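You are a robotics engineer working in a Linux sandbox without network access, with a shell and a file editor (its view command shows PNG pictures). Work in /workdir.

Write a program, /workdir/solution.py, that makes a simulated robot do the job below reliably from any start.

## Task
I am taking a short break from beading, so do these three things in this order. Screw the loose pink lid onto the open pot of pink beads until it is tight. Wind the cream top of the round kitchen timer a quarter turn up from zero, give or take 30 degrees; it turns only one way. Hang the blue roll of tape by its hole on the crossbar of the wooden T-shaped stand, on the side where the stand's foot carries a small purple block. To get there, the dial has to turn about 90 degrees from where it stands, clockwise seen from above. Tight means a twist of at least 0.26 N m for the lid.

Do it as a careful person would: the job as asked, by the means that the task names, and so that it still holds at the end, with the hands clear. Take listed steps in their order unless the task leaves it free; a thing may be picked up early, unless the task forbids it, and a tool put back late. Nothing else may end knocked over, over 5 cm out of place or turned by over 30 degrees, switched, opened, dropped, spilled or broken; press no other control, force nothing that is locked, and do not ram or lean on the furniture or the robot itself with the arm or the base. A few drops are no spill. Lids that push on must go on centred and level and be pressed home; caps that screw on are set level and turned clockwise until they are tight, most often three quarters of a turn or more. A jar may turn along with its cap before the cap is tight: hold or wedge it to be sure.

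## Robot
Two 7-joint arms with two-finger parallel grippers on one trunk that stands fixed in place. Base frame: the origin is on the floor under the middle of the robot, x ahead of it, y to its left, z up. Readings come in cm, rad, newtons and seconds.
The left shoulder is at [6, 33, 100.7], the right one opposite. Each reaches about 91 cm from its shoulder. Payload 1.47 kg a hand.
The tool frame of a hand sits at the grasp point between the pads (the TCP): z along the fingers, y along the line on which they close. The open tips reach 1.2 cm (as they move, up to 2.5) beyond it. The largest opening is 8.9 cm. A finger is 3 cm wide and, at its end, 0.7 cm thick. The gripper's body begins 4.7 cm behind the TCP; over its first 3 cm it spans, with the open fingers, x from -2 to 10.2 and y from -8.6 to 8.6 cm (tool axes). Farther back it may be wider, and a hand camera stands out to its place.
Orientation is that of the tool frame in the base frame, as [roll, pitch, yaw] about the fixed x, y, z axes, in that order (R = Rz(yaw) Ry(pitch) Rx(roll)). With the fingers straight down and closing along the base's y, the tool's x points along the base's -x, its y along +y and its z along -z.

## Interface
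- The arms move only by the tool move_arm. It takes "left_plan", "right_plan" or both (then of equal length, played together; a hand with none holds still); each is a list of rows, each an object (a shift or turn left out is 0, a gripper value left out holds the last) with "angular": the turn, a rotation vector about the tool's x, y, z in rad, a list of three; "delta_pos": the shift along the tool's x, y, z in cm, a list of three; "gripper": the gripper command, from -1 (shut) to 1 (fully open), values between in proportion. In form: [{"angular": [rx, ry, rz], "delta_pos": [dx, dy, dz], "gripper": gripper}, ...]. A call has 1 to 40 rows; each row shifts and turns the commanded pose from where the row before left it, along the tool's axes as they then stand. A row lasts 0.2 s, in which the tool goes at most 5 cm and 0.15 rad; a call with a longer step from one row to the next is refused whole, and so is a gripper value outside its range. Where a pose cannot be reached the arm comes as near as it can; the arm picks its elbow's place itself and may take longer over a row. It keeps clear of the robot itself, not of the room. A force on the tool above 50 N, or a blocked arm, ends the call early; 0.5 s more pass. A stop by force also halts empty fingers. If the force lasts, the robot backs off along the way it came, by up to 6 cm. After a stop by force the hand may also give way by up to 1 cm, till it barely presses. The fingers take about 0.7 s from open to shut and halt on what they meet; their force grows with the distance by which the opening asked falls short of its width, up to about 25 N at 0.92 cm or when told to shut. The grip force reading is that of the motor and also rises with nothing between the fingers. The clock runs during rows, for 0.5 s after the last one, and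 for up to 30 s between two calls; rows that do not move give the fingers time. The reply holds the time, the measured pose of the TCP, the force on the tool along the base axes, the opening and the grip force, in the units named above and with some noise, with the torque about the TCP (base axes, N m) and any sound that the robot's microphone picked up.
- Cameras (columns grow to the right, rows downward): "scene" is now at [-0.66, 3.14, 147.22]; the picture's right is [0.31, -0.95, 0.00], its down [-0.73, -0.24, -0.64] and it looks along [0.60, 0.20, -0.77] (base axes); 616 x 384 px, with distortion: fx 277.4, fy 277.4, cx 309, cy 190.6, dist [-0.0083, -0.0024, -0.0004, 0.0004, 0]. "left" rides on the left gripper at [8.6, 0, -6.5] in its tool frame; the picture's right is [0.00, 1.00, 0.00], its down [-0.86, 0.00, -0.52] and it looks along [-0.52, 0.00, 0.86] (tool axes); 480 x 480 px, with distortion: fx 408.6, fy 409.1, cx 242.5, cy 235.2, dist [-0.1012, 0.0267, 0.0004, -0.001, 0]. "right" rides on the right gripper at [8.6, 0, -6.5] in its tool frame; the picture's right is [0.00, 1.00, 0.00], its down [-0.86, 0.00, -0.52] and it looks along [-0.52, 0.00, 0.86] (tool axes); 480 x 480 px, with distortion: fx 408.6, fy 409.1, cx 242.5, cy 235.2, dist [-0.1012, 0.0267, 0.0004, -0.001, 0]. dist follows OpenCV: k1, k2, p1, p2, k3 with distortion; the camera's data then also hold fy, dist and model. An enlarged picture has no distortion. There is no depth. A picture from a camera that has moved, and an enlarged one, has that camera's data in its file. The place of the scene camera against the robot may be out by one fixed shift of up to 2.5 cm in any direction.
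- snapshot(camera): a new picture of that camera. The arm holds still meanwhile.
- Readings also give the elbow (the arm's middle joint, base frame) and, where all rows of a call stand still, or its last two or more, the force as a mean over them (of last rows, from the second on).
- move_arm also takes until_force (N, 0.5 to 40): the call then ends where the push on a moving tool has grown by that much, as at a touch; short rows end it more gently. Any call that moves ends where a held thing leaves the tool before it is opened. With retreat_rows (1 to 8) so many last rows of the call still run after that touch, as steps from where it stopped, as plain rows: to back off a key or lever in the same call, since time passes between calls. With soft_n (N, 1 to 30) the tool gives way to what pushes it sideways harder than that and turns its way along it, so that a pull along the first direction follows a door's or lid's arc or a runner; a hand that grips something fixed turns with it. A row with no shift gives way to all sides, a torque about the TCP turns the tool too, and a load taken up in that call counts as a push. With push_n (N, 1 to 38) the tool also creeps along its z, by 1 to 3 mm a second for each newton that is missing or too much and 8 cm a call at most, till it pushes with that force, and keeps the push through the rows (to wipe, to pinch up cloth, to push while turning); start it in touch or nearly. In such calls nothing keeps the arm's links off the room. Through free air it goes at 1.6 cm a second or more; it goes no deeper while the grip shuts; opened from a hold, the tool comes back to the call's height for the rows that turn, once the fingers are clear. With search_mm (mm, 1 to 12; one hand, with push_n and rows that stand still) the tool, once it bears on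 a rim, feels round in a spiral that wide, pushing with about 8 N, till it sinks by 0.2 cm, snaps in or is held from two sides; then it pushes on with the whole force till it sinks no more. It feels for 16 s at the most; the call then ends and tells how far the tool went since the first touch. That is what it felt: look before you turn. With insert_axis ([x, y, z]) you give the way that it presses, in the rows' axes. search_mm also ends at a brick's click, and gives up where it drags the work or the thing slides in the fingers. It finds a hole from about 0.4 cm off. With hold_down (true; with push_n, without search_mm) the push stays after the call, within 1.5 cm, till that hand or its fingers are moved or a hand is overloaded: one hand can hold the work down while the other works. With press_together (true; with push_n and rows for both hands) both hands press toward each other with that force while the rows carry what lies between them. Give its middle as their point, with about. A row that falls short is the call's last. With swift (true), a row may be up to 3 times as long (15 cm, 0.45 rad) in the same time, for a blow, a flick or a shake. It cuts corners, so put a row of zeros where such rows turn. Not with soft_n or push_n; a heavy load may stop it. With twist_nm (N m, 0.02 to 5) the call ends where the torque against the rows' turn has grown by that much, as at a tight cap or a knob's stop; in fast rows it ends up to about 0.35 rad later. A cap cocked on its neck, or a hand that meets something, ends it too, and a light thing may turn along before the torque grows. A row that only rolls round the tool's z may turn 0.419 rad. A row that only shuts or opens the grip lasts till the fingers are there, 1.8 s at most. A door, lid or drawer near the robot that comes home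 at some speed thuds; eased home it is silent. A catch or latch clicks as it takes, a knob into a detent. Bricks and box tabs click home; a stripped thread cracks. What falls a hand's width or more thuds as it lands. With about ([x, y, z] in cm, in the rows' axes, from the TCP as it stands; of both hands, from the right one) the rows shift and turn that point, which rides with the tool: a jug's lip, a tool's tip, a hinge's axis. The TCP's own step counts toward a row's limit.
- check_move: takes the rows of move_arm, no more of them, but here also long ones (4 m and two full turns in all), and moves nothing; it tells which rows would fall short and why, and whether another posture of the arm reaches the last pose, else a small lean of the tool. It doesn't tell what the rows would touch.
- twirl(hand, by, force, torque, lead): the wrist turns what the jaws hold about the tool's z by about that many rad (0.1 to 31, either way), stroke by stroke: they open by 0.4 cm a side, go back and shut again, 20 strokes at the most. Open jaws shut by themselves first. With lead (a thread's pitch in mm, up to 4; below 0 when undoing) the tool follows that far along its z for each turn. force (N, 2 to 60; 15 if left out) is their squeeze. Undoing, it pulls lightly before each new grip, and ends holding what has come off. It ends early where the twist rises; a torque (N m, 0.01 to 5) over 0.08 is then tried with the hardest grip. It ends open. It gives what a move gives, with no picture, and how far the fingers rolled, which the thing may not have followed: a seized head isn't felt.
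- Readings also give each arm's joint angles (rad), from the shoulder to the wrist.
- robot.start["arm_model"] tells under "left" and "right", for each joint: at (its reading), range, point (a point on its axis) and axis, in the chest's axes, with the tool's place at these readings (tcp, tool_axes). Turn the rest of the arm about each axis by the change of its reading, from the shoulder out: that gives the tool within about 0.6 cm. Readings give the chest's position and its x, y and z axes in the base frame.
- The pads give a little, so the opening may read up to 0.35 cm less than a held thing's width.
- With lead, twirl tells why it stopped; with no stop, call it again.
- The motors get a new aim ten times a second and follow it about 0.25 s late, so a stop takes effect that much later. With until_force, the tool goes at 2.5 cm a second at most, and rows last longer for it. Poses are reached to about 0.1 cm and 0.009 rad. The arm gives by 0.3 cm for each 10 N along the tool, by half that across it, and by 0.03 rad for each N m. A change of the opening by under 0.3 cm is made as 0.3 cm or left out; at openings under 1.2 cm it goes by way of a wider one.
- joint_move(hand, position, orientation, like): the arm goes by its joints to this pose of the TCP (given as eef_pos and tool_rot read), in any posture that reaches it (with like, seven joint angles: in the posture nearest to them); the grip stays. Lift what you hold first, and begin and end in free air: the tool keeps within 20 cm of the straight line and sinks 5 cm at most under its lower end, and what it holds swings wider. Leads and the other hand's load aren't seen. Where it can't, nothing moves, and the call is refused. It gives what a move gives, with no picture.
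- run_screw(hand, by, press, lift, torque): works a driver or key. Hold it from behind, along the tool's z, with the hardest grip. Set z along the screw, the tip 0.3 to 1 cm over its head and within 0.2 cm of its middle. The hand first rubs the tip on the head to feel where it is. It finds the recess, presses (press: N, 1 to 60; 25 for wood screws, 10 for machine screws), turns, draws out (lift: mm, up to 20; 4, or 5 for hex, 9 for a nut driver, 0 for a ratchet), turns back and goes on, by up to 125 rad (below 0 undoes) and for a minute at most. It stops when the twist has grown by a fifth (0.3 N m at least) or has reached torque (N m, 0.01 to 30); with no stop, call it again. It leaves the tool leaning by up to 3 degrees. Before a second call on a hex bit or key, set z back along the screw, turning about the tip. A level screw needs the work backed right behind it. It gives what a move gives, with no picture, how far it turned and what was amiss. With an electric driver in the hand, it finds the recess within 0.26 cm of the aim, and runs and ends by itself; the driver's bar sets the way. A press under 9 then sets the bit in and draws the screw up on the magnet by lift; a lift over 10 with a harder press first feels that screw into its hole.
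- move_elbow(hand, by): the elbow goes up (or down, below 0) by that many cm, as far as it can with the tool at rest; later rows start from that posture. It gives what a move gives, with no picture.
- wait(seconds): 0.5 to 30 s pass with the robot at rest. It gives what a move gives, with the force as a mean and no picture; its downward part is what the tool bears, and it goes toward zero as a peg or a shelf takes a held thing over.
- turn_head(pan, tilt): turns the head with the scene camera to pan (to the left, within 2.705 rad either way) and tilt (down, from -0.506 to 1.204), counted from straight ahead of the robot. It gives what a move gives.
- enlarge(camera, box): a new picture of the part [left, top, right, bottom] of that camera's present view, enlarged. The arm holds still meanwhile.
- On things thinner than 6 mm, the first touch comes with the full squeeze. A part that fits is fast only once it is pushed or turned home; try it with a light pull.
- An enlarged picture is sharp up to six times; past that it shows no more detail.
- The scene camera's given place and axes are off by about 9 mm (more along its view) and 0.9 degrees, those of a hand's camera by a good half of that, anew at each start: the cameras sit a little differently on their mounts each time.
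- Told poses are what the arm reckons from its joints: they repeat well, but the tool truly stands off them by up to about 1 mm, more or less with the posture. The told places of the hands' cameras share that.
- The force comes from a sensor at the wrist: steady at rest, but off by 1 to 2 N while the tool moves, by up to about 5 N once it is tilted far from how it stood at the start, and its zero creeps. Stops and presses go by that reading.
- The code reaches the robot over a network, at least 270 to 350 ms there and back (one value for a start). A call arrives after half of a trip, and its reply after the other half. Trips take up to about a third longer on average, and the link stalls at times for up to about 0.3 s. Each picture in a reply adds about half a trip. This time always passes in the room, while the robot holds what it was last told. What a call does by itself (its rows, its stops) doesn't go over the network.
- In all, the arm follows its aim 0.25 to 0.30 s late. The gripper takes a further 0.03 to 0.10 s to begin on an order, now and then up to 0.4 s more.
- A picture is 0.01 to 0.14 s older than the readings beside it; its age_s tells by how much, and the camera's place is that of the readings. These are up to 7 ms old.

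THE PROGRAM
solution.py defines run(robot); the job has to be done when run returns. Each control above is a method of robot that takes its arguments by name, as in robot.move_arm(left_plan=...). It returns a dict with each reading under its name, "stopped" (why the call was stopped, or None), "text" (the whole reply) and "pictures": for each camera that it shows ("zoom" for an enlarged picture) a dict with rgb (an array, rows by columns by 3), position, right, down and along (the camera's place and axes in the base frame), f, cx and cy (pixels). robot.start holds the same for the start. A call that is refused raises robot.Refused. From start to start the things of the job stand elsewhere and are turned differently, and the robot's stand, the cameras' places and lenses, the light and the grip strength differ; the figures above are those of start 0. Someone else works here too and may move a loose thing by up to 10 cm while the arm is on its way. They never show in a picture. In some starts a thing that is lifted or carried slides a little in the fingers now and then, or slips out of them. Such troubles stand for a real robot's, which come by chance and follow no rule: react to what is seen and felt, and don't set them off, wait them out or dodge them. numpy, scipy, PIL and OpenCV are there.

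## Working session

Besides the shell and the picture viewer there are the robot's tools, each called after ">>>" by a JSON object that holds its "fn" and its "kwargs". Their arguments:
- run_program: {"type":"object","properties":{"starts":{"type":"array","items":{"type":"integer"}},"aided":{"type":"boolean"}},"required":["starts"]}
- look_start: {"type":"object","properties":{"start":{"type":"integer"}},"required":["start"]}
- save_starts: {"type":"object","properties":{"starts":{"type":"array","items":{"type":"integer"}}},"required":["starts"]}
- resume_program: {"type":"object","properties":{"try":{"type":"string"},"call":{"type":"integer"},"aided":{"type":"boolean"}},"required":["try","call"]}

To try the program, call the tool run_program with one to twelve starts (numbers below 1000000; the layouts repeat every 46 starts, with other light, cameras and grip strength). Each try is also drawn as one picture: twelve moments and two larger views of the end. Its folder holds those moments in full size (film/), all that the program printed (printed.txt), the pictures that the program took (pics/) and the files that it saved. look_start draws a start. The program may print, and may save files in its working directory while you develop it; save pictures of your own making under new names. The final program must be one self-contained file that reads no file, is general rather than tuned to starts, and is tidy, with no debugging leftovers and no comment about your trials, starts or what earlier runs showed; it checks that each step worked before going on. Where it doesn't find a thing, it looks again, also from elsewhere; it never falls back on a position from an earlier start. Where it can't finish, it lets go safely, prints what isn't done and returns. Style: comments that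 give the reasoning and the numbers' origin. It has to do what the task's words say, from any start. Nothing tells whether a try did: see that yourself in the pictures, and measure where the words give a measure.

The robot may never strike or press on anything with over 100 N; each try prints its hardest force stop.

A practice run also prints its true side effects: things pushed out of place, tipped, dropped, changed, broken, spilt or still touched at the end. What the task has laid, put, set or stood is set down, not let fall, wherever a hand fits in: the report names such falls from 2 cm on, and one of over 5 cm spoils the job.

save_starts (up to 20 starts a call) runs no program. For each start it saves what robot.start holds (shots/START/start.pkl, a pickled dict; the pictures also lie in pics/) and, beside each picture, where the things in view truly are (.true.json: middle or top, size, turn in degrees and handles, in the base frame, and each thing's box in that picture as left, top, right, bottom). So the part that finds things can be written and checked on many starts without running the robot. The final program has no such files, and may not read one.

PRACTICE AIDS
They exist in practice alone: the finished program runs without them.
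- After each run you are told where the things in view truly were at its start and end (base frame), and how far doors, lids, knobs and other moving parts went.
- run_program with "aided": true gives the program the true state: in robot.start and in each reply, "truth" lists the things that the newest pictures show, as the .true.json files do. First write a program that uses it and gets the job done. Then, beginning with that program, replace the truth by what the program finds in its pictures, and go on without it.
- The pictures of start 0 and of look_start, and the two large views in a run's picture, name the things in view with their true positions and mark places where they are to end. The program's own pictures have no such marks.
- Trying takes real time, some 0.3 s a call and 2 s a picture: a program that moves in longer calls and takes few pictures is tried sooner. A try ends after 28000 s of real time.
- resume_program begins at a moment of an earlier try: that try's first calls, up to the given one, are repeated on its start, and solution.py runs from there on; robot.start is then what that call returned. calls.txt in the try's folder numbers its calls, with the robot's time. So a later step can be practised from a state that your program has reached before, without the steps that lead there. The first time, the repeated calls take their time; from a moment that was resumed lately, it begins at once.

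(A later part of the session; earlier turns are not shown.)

>>> {"fn": "run_program", "kwargs": {"starts": [1,4,6,9,10,17,22,25], "aided": true}}

```text
start 1: the program ran to its end; ended at 195 s after 115 calls; force stops 0; side effects: none; picture: runs/033_start1/film.png
truly, at the start (base frame, cm): pink bead pot middle [67.0, -12.1, 78.0], turned 79.0 degrees; dial middle [57.1, 0.8, 79.8], turned to 0.0 degrees (shut 0.0, open 355.0); masking tape middle [54.9, 47.1, 76.2], turned -153.0 degrees; stand's bar top [74.6, 25.9, 92.8], turned 81.0 degrees
truly, at the end (base frame, cm): pink bead pot middle [67.0, -12.1, 78.0], turned 79.0 degrees; dial middle [57.1, 0.8, 79.8], turned to 0.0 degrees (shut 0.0, open 355.0); masking tape middle [74.8, 26.3, 89.0], turned 7.0 degrees; stand's bar top [74.7, 25.8, 92.8], turned 81.0 degrees
truly, parts that move: dial turns from 0 (shut) to 355 (open) degrees: 0 at the start, 0 to 0 on the way, 0 at the end; tool drawer slides from 0 (shut) to 280 (open) mm: 0 at the start, 0 to 0 on the way, 0 at the end; kitchen scale tare button slides from 0 (shut) to 2 (open) mm: -0 at the start, -0 to -0 on the way, -0 at the end; band drawer slides from 0 (shut) to 280 (open) mm: 0 at the start, 0 to 0 on the way, 0 at the end
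While trying to hang: dropped on purpose.

start 4: the program ran to its end; ended at 204 s after 119 calls; force stops 0; side effects: none; picture: runs/033_start4/film.png
truly, at the start (base frame, cm): pink bead pot middle [65.4, -32.9, 78.0], turned 115.0 degrees; dial middle [67.4, -6.2, 79.8], turned to 0.0 degrees (shut 0.0, open 355.0); masking tape middle [60.8, 35.7, 76.2], turned 17.0 degrees; stand's bar top [73.7, 14.0, 92.8], turned -149.0 degrees; lid middle [58.0, -25.0, 75.6], turned -90.0 degrees; kitchen timer middle [67.4, -6.2, 76.7], turned 43.0 degrees
truly, at the end (base frame, cm): pink bead pot middle [65.4, -32.9, 78.0], turned 115.0 degrees; dial middle [67.4, -6.2, 79.8], turned to 0.0 degrees (shut 0.0, open 355.0); masking tape middle [74.1, 13.8, 88.9], turned 121.0 degrees; stand's bar top [74.2, 13.9, 92.8], turned -147.0 degrees
truly, parts that move: dial turns from 0 (shut) to 355 (open) degrees: 0 at the start, 0 to 0 on the way, 0 at the end; tool drawer slides from 0 (shut) to 280 (open) mm: 0 at the start, 0 to 0 on the way, 0 at the end; kitchen scale tare button slides from 0 (shut) to 2 (open) mm: -0 at the start, -0 to -0 on the way, -0 at the end; band drawer slides from 0 (shut) to 280 (open) mm: 0 at the start, 0 to 0 on the way, 0 at the end
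While trying to hang: dropped on purpose.

start 6: the program ran to its end; ended at 660 s after 448 calls; force stops 0; side effects: masking tape on the floor; picture: runs/033_start6/film.png
truly, at the start (base frame, cm): pink bead pot middle [77.8, -30.8, 78.0], turned 106.0 degrees; dial middle [58.3, -10.7, 79.8], turned to 0.0 degrees (shut 0.0, open 355.0); masking tape middle [53.1, 29.0, 76.2], turned 91.0 degrees; stand's bar top [74.2, 15.6, 92.8], turned 173.0 degrees; kitchen timer middle [58.3, -10.7, 76.7], turned -169.0 degrees
truly, at the end (base frame, cm): pink bead pot middle [77.8, -30.8, 78.0], turned 106.0 degrees; dial middle [58.3, -10.7, 79.8], turned to 0.0 degrees (shut 0.0, open 355.0); stand's bar top [74.2, 15.6, 92.8], turned 173.0 degrees
truly, parts that move: dial turns from 0 (shut) to 355 (open) degrees: 0 at the start, 0 to 0 on the way, 0 at the end; tool drawer slides from 0 (shut) to 280 (open) mm: 0 at the start, 0 to 0 on the way, 0 at the end; band drawer slides from 0 (shut) to 280 (open) mm: 0 at the start, 0 to 0 on the way, 0 at the end; kitchen scale tare button slides from 0 (shut) to 2 (open) mm: -0 at the start, -0 to -0 on the way, -0 at the end
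While trying to hang: dropped on purpose.
While trying to hang: can't find the tape.
While trying to hang: can't find the tape.
While trying to hang: can't find the tape.
While trying to hang: can't find the tape.
While trying to hang: can't find the tape.
While trying to hang: can't find the tape.
While trying to hang: can't find the tape.

start 9: the program ran to its end; ended at 196 s after 116 calls; force stops 0; side effects: none; picture: runs/033_start9/film.png
truly, at the start (base frame, cm): pink bead pot middle [62.3, -23.2, 78.0], turned 136.0 degrees; dial middle [57.4, -5.7, 79.8], turned to 0.0 degrees (shut 0.0, open 355.0); masking tape middle [50.4, 37.1, 76.2], turned 60.0 degrees; stand's bar top [55.1, 14.0, 92.8], turned 120.0 degrees; bracelet stand middle [57.6, 9.7, 85.1], turned 120.0 degrees; loom base middle [54.8, 11.3, 76.8], turned 120.0 degrees; kitchen timer middle [57.4, -5.7, 76.7], turned -30.0 degrees; orange pony bead middle [74.4, -55.2, 75.7], turned -38.0 degrees; green pony bead middle [74.1, -54.1, 75.7], turned -58.0 degrees; purple pony bead middle [75.2, -52.3, 75.7], turned -66.0 degrees; white pony bead middle [77.2, -56.6, 75.7], turned -43.0 degrees; bead tray middle [76.0, -53.5, 75.5], turned -90.0 degrees; red pony bead middle [77.1, -53.8, 75.7], turned -79.0 degrees; blue pony bead middle [76.4, -50.8, 75.7], turned -52.0 degrees
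truly, at the end (base frame, cm): pink bead pot middle [62.3, -23.2, 78.0], turned 136.0 degrees; dial middle [57.4, -5.7, 79.8], turned to 0.0 degrees (shut 0.0, open 355.0); masking tape middle [54.4, 15.4, 88.9], turned 17.0 degrees; stand's bar top [55.1, 14.0, 92.8], turned 120.0 degrees
truly, parts that move: dial turns from 0 (shut) to 355 (open) degrees: 0 at the start, 0 to 0 on the way, 0 at the end; tool drawer slides from 0 (shut) to 280 (open) mm: 0 at the start, 0 to 0 on the way, 0 at the end; band drawer slides from 0 (shut) to 280 (open) mm: 0 at the start, 0 to 0 on the way, 0 at the end; kitchen scale tare button slides from 0 (shut) to 2 (open) mm: -0 at the start, -0 to -0 on the way, -0 at the end
While trying to hang: dropped on purpose.

start 10: the program ran to its end; ended at 212 s after 125 calls; force stops 0; side effects: clip tub was pushed out of place; picture: runs/033_start10/film.png
truly, at the start (base frame, cm): pink bead pot middle [48.1, -4.1, 78.0], turned -180.0 degrees; dial middle [59.3, -10.9, 79.8], turned to 0.0 degrees (shut 0.0, open 355.0); masking tape middle [64.9, 24.3, 76.2], turned 55.0 degrees; stand's bar top [73.7, 4.9, 92.8], turned -9.0 degrees; bracelet stand middle [68.8, 5.7, 85.1], turned -9.0 degrees; kitchen timer middle [59.3, -10.9, 76.7], turned 75.0 degrees; lid middle [58.0, -30.0, 75.6], turned -90.0 degrees; loom base middle [71.9, 6.9, 76.8], turned -9.0 degrees
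truly, at the end (base frame, cm): pink bead pot middle [48.1, -4.1, 78.0], turned -180.0 degrees; dial middle [59.3, -10.9, 79.8], turned to 0.0 degrees (shut 0.0, open 355.0); masking tape middle [74.1, 5.5, 89.0], turned -126.0 degrees; stand's bar top [73.9, 5.5, 92.8], turned -4.0 degrees
truly, parts that move: dial turns from 0 (shut) to 355 (open) degrees: 0 at the start, 0 to 0 on the way, 0 at the end; tool drawer slides from 0 (shut) to 280 (open) mm: 0 at the start, 0 to 0 on the way, 0 at the end; kitchen scale tare button slides from 0 (shut) to 2 (open) mm: -0 at the start, -0 to -0 on the way, -0 at the end; band drawer slides from 0 (shut) to 280 (open) mm: 0 at the start, 0 to 0 on the way, 0 at the end
While trying to hang: dropped on purpose.

start 17: the program ran to its end; ended at 191 s after 118 calls; force stops 0; side effects: none; picture: runs/033_start17/film.png
truly, at the start (base frame, cm): pink bead pot middle [58.0, 8.4, 78.0], turned 143.0 degrees; dial middle [75.9, -30.0, 79.8], turned to 0.0 degrees (shut 0.0, open 355.0); masking tape middle [67.3, 39.6, 76.2], turned 56.0 degrees; stand's bar top [74.4, 22.2, 92.8], turned 141.0 degrees; lid middle [58.0, -25.0, 75.6], turned -90.0 degrees; loose blue loom band middle [74.4, -17.2, 75.1]; loose blue loom band middle [76.5, -15.0, 75.1]; loose blue loom band middle [74.9, -21.0, 75.1]; loose blue loom band middle [76.8, -16.9, 75.2]; loose blue loom band middle [77.5, -18.8, 75.1]; loose blue loom band middle [76.7, -21.1, 75.1]; loom base middle [75.1, 19.5, 76.8], turned 141.0 degrees; loose blue loom band middle [78.1, -17.9, 75.1]; bracelet stand middle [78.3, 19.0, 85.1], turned 141.0 degrees; tool drawer middle [64.2, -23.0, 65.1], slid to 0.0 (shut 0.0, open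 28.0)
truly, at the end (base frame, cm): pink bead pot middle [58.0, 8.4, 78.0], turned 143.0 degrees; dial middle [75.9, -30.0, 79.8], turned to 0.0 degrees (shut 0.0, open 355.0); masking tape middle [74.0, 22.5, 89.0], turned 51.0 degrees; stand's bar top [74.4, 22.2, 92.8], turned 141.0 degrees
truly, parts that move: dial turns from 0 (shut) to 355 (open) degrees: 0 at the start, 0 to 0 on the way, 0 at the end; tool drawer slides from 0 (shut) to 280 (open) mm: 0 at the start, 0 to 0 on the way, 0 at the end; kitchen scale tare button slides from 0 (shut) to 2 (open) mm: -0 at the start, -0 to -0 on the way, -0 at the end; band drawer slides from 0 (shut) to 280 (open) mm: 0 at the start, 0 to 0 on the way, 0 at the end
While trying to hang: dropped on purpose.

start 22: the program ran to its end; ended at 195 s after 119 calls; force stops 0; side effects: spare base was pushed out of place; picture: runs/033_start22/film.png
truly, at the start (base frame, cm): pink bead pot middle [63.8, -15.9, 78.0], turned 150.0 degrees; dial middle [58.5, 4.5, 79.8], turned to 0.0 degrees (shut 0.0, open 355.0); masking tape middle [63.8, 47.7, 76.2], turned 87.0 degrees; stand's bar top [75.1, 27.5, 92.8], turned 55.0 degrees; lid middle [53.0, -20.0, 75.6], turned -90.0 degrees; kitchen timer middle [58.5, 4.5, 76.7], turned -59.0 degrees; loose blue loom band middle [69.4, -12.1, 75.1]; loose blue loom band middle [69.9, -16.0, 75.1]; loose blue loom band middle [71.5, -10.0, 75.1]; loose blue loom band middle [71.8, -11.9, 75.2]; loose blue loom band middle [71.7, -16.1, 75.1]; loose blue loom band middle [72.5, -13.8, 75.1]; loose blue loom band middle [73.1, -12.9, 75.1]; bracelet stand middle [72.2, 23.4, 85.1], turned 55.0 degrees; tool drawer middle [59.2, -18.0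, 65.1], slid to 0.0 (shut 0.0, open 28.0); loose pink loom band middle [77.9, -12.9, 75.1]
truly, at the end (base frame, cm): pink bead pot middle [63.8, -15.9, 78.0], turned 150.0 degrees; dial middle [58.5, 4.5, 79.8], turned to 0.0 degrees (shut 0.0, open 355.0); masking tape middle [75.6, 27.9, 89.0], turned 174.0 degrees; stand's bar top [75.2, 27.2, 92.8], turned 55.0 degrees
truly, parts that move: dial turns from 0 (shut) to 355 (open) degrees: 0 at the start, 0 to 0 on the way, 0 at the end; tool drawer slides from 0 (shut) to 280 (open) mm: 0 at the start, 0 to 0 on the way, 0 at the end; kitchen scale tare button slides from 0 (shut) to 2 (open) mm: -0 at the start, -0 to -0 on the way, -0 at the end; band drawer slides from 0 (shut) to 280 (open) mm: 0 at the start, 0 to 0 on the way, 0 at the end
While trying to hang: dropped on purpose.

start 25: the program ran to its end; ended at 327 s after 212 calls; force stops 0; side effects: none; picture: runs/033_start25/film.png
truly, at the start (base frame, cm): pink bead pot middle [43.4, -28.1, 78.0], turned -12.0 degrees; dial middle [66.8, -9.2, 79.8], turned to 0.0 degrees (shut 0.0, open 355.0); masking tape middle [49.2, 33.8, 76.2], turned -113.0 degrees; stand's bar top [78.1, 15.9, 92.8], turned -2.0 degrees; bracelet stand middle [73.1, 16.1, 85.1], turned -2.0 degrees; lid middle [53.0, -30.0, 75.6], turned -90.0 degrees; loom base middle [76.0, 17.7, 76.8], turned -2.0 degrees; kitchen timer middle [66.8, -9.2, 76.7], turned 89.0 degrees; C-clip middle [74.7, 32.9, 75.1], turned -27.0 degrees
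truly, at the end (base frame, cm): pink bead pot middle [43.4, -28.1, 78.0], turned -12.0 degrees; dial middle [66.8, -9.2, 79.8], turned to 0.0 degrees (shut 0.0, open 355.0); masking tape middle [92.6, 15.2, 78.5], turned -132.0 degrees; stand's bar top [78.1, 15.9, 92.8], turned -2.0 degrees; bracelet stand middle [73.1, 16.1, 85.1], turned -2.0 degrees; loom base middle [76.0, 17.7, 76.8], turned -2.0 degrees; kitchen timer middle [66.8, -9.2, 76.7], turned 89.0 degrees; C-clip middle [76.3, 30.5, 75.1], turned -46.0 degrees; C-clip middle [74.7, 32.9, 75.1], turned -27.0 degrees; loom hook middle [78.8, -4.2, 75.3], turned 48.0 degrees; C-clip middle [79.8, 31.2, 75.1], turned -78.0 degrees; C-clip middle [78.2, 33.3, 75.1], turned 91.0 degrees; lid middle [75.0, 39.5, 77.8], turned -90.0 degrees; end loop of the fishtail middle [84.0, -2.7, 75.2]; clip tub middle [75.0, 39.5, 76.5], turned -90.0 degrees; peg loom middle [91.3, 11.4, 76.1], turned 81.0 degrees
truly, parts that move: dial turns from 0 (shut) to 355 (open) degrees: 0 at the start, 0 to 0 on the way, 0 at the end; tool drawer slides from 0 (shut) to 280 (open) mm: 0 at the start, 0 to 0 on the way, 0 at the end; band box lid turns from 0 (shut) to 115 (open) degrees: 115 at the start, 115 to 115 on the way, 115 at the end; band drawer slides from 0 (shut) to 280 (open) mm: 0 at the start, 0 to 0 on the way, 0 at the end; kitchen scale tare button slides from 0 (shut) to 2 (open) mm: -0 at the start, -0 to -0 on the way, -0 at the end
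While trying to hang: dropped on purpose.
While trying to hang: found no way to bring the tape to the bar.
While trying to hang: found no way to bring the tape to the bar.
While trying to hang: found no way to bring the tape to the bar.
While trying to hang: found no way to bring the tape to the bar.
While trying to hang: found no way to bring the tape to the bar.
While trying to hang: found no way to bring the tape to the bar.
While trying to hang: found no way to bring the tape to the bar.
```

```bash
cd /workdir; for s in 1 4 6 9 10 17 22 25; do echo "--$s"; sed -n '/tape plan/,$p' runs/033_start$s/log.txt | grep -E 'tape plan|DROP|tape truth|FALLEN|left tape|grasp|held|hangs .* True' | cut -c1-150 | head -13; done
```

```text
--1
  92 tape plan [[55.0, 47.0, 78.0], [61.0, 43.0, 78.0], [75.0, 32.0, 92.0]]
 100   see 69 left tape 1.00 [ 0.05 -0.01] moved 0.2 
 102   see 71 left tape 0.90 [0.04 0.01] moved 0.0 
 107 grasp left tape 2.2 19.4
 114 DROP at 0.3 [66.67 36.84 87.49]
 122 FALLEN 0.80 [-0.14 -0.12  0.25] tilt 2 180
 122    tape truth {'centre': [56.5, 25.9, 76.2], 'tilt': 180}
 137 tape plan [[56.0, 26.0, 83.0], [53.0, 34.0, 85.0], [62.0, 37.0, 89.0], [75.0, 32.0, 92.0]]
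 148   see 94 left tape 0.93 [-0.04  0.04] moved 0.2 
 148 tape plan [[56.0, 26.0, 83.0], [66.0, 29.0, 88.0], [75.0, 32.0, 92.0]]
 161   see 97 left tape 1.00 [-0.   -0.11] moved 0.2 
 163   see 99 left tape 0.95 [ 0.01 -0.13] moved 0.0 
 169 grasp left tape 2.11 20.0
--4
 100 tape plan [[61.0, 35.0, 83.0], [64.0, 23.0, 87.0], [68.0, 10.0, 92.0]]
 112   see 75 left tape 0.97 [-0.01 -0.14] moved 0.2 
 114   see 77 left tape 0.95 [ 0.   -0.11] moved 0.0 
 120 grasp left tape 2.04 20.9
 128 DROP at 0.3 [64.31 11.22 87.19]
 137 FALLEN 0.83 [-0.24 -0.14  0.21] tilt 15 12
 137    tape truth {'centre': [71.5, 12.1, 77.4], 'tilt': 12}
 156 tape plan [[72.0, 12.0, 79.0], [62.0, 7.0, 78.0], [68.0, 10.0, 92.0]]
 173 FALLEN 0.81 [-0.19 -0.15  0.07] tilt 13 12
 173   see 102 left tape 0.81 [0.03 0.03] moved 0.0 
 175 FALLEN 0.81 [-0.19 -0.09  0.09] tilt 13 12
 175   see 104 left tape 0.81 [0.04 0.07] moved 0.0 
 181 grasp left tape 2.11 21.0
--6
  93 tape plan [[53.0, 29.0, 83.0], [60.0, 23.0, 87.0], [68.0, 16.0, 92.0]]
 105   see 73 left tape 0.92 [0.05 0.17] moved 0.2 
 107   see 75 left tape 0.90 [0.03 0.17] moved 0.0 
 112 grasp left tape 2.12 28.4
 117 DROP at 0.0 [64.95 11.74 90.14]
 161   see 110 left tape 0.07 [  96.48 -115.95] moved 2.9 
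 161   see 111 left tape 0.00 [  57.6 -128.2] moved 3.8 
 161   see 112 left tape 0.06 [  96.48 -115.94] moved 2.3 
 161   see 113 left tape 0.00 [ 53.6 -66.8] moved 0.0 
 161   see 114 left tape 0.00 [  63. -129.] moved 1.3 
 194   see 130 left tape 0.10 [ 94.91 -73.59] moved 3.3 
 194   see 131 left tape 0.12 [ 73.05 -96.76] moved 2.1 
 194   see 132 left tape 0.12 [ 94.97 -73.52] moved 2.4 
--9
  87 tape plan [[50.0, 37.0, 78.0], [50.0, 29.0, 78.0], [52.0, 20.0, 92.0]]
  98   see 69 left tape 0.94 [-0.13  0.07] moved 0.1 
 100   see 71 left tape 0.76 [-0.2   0.18] moved 6.4 
 103 tape plan [[52.0, 31.0, 83.0], [52.0, 25.0, 87.0], [52.0, 20.0, 92.0]]
 118   see 75 left tape 1.00 [-0.13  0.13] moved 0.1 
 119   see 77 left tape 0.95 [-0.11  0.18] moved 0.0 
 126 grasp left tape 2.11 28.2
 130 DROP at 0.0 [55.15 24.13 90.15]
 137    tape truth {'centre': [55.2, 27.3, 76.2], 'tilt': 0}
 152 tape plan [[55.0, 27.0, 83.0], [54.0, 24.0, 88.0], [52.0, 20.0, 92.0]]
 168   see 99 left tape 1.00 [-0.05  0.12] moved 0.1 
 169   see 101 left tape 0.92 [-0.06  0.11] moved 0.0 
 175 grasp left tape 2.07 27.9
--10
 104 tape plan [[65.0, 24.0, 83.0], [74.0, 28.0, 85.0], [83.0, 19.0, 89.0], [84.0, 3.0, 92.0]]
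 113   see 79 left tape 0.92 [-0.09  0.02] moved 0.1 
 113 tape plan [[65.0, 24.0, 83.0], [74.0, 28.0, 85.0], [83.0, 19.0, 89.0], [84.0, 3.0, 92.0]]
 121   see 81 left tape 0.88 [-0.05  0.  ] moved 0.0 
 123   see 83 left tape 0.85 [-0.04  0.02] moved 0.0 
 129 grasp left tape 2.12 25.6
 134 DROP at 0.0 [82.66  7.44 88.13]
 143 FALLEN 0.74 [-0.24  0.18  0.12] tilt 2 1
 143    tape truth {'centre': [76.9, 33.7, 76.3], 'tilt': 1}
 162 tape plan [[77.0, 34.0, 78.0], [79.0, 25.0, 78.0], [84.0, 5.0, 92.0]]
 171   see 106 left tape 0.71 [-0.14  0.08] moved 0.1 
 171 tape plan [[77.0, 34.0, 78.0], [79.0, 25.0, 78.0], [84.0, 5.0, 92.0]]
 180   see 108 left tape 0.74 [-0.14  0.09] moved 0.0 
--17
 105 tape plan [[67.0, 39.0, 83.0], [68.0, 33.0, 87.0], [69.0, 26.0, 92.0]]
 116   see 76 left tape 1.00 [-0.23 -0.06] moved 0.1 
 118   see 78 left tape 0.98 [-0.22 -0.05] moved 0.0 
 124 grasp left tape 2.11 20.8
 130 DROP at 0.6 [67.5  35.42 88.36]
 138 FALLEN 1.00 [-0.34 -0.09  0.02] tilt 91 90
 138    tape truth {'centre': [68.4, 53.5, 80.6], 'tilt': 90}
 156 tape plan [[67.0, 53.0, 89.0], [67.0, 40.0, 91.0], [68.0, 27.0, 92.0]]
 160 FALLEN 1.00 [-0.17 -0.08  0.  ] tilt 90 90
 160   see 101 left tape 1.00 [-1.17 -0.84] moved 0.2 
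 163 FALLEN 1.00 [-0.16 -0.08  0.  ] tilt 90 90
 163   see 103 left tape 1.00 [-1.15 -0.84] moved 0.0 
 168 grasp left tape 2.54 21.2
--22
  95 tape plan [[64.0, 48.0, 83.0], [71.0, 40.0, 87.0], [79.0, 33.0, 92.0]]
 108   see 75 left tape 1.00 [-0.12  0.06] moved 0.0 
 110   see 77 left tape 0.92 [-0.14  0.08] moved 0.0 
 115 grasp left tape 2.23 27.3
 121 DROP at 0.3 [75.64 39.72 87.83]
 129 FALLEN 0.84 [-0.11  0.13  0.08] tilt 13 13
 129    tape truth {'centre': [71.4, 30.1, 77.4], 'tilt': 13}
 145 tape plan [[71.0, 30.0, 79.0], [84.0, 39.0, 78.0], [80.0, 33.0, 92.0]]
 162 FALLEN 0.86 [-0.12  0.1   0.23] tilt 15 13
 162   see 102 left tape 0.86 [-0.05 -0.2 ] moved 0.1 
 164 FALLEN 0.89 [-0.13 -0.01 -0.05] tilt 12 13
 164   see 104 left tape 0.89 [-0.09 -0.26] moved 0.1 
 170 grasp left tape 2.23 27.4
--25
 104 tape plan [[49.0, 34.0, 83.0], [49.0, 34.0, 103.0], [88.0, 15.0, 103.0], [88.0, 15.0, 92.0]]
 115   see 85 left tape 0.97 [-0.12 -0.16] moved 0.1 
 117   see 87 left tape 0.91 [-0.13 -0.16] moved 0.0 
 122 grasp left tape 2.12 27.8
 130 DROP at 0.0 [86.51 19.12 88.31]
 139 FALLEN 0.65 [ 2.91  0.57 -2.09] tilt 2 0
 139 FALLEN 0.65 [ 2.89  0.56 -2.09] tilt 2 0
 139 FALLEN 0.64 [ 2.91  0.6  -2.11] tilt 1 0
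 139 FALLEN 0.65 [ 2.88  0.58 -2.1 ] tilt 2 0
 139 FALLEN 0.65 [ 2.9   0.58 -2.09] tilt 2 0
 139    tape truth {'centre': [92.6, 15.2, 78.5], 'tilt': 0}
 168 FALLEN 0.65 [ 2.9   0.56 -2.08] tilt 2 0
 168 FALLEN 0.65 [ 2.91  0.57 -2.09] tilt 2 0
```

View /workdir/runs/033_start10/film.png

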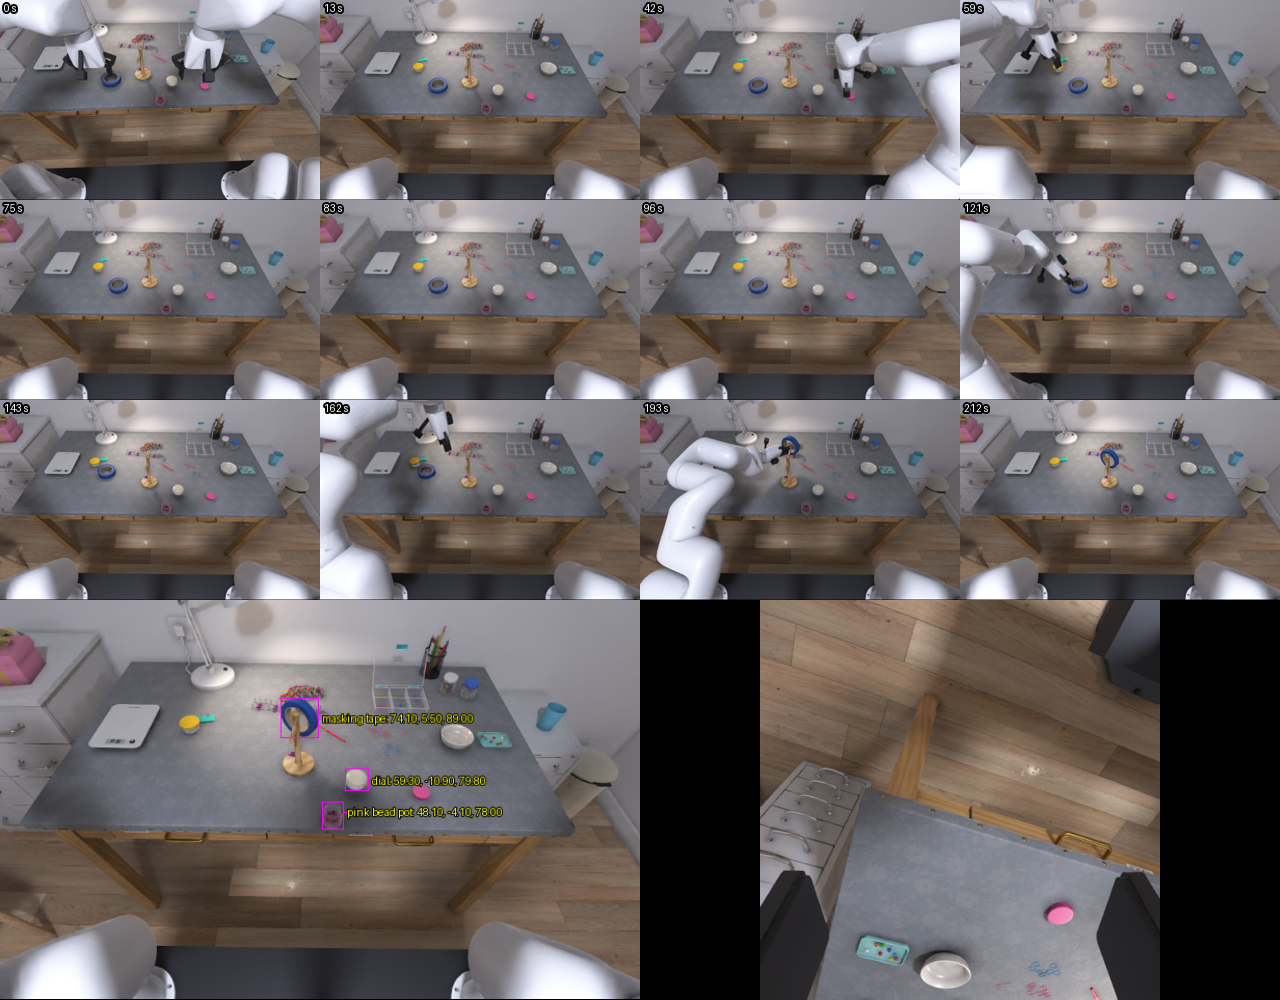

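```bash
cd /workdir; ls; cat build.sh; wc -l src/*
```

```text
__pycache__
build.sh
dev
pics
runs
shots
solution.py
src
start0
#!/bin/bash
# ./build.sh [files to put in place of the vision part / after it]
cd /workdir
if [ "$1" = stub ]; then cat src/a_geo.py src/b_arm.py dev/stub_eyes.py src/d_body.py src/e_plans.py src/f_job.py > solution.py
else cat src/a_geo.py src/b_arm.py src/c_vision.py src/d_body.py src/e_plans.py src/f_job.py "$@" > solution.py; fi
python3 -m py_compile solution.py && wc -l solution.py
  144 src/a_geo.py
  276 src/b_arm.py
  516 src/c_vision.py
  119 src/d_body.py
  361 src/e_plans.py
  536 src/f_job.py
 1952 total
```

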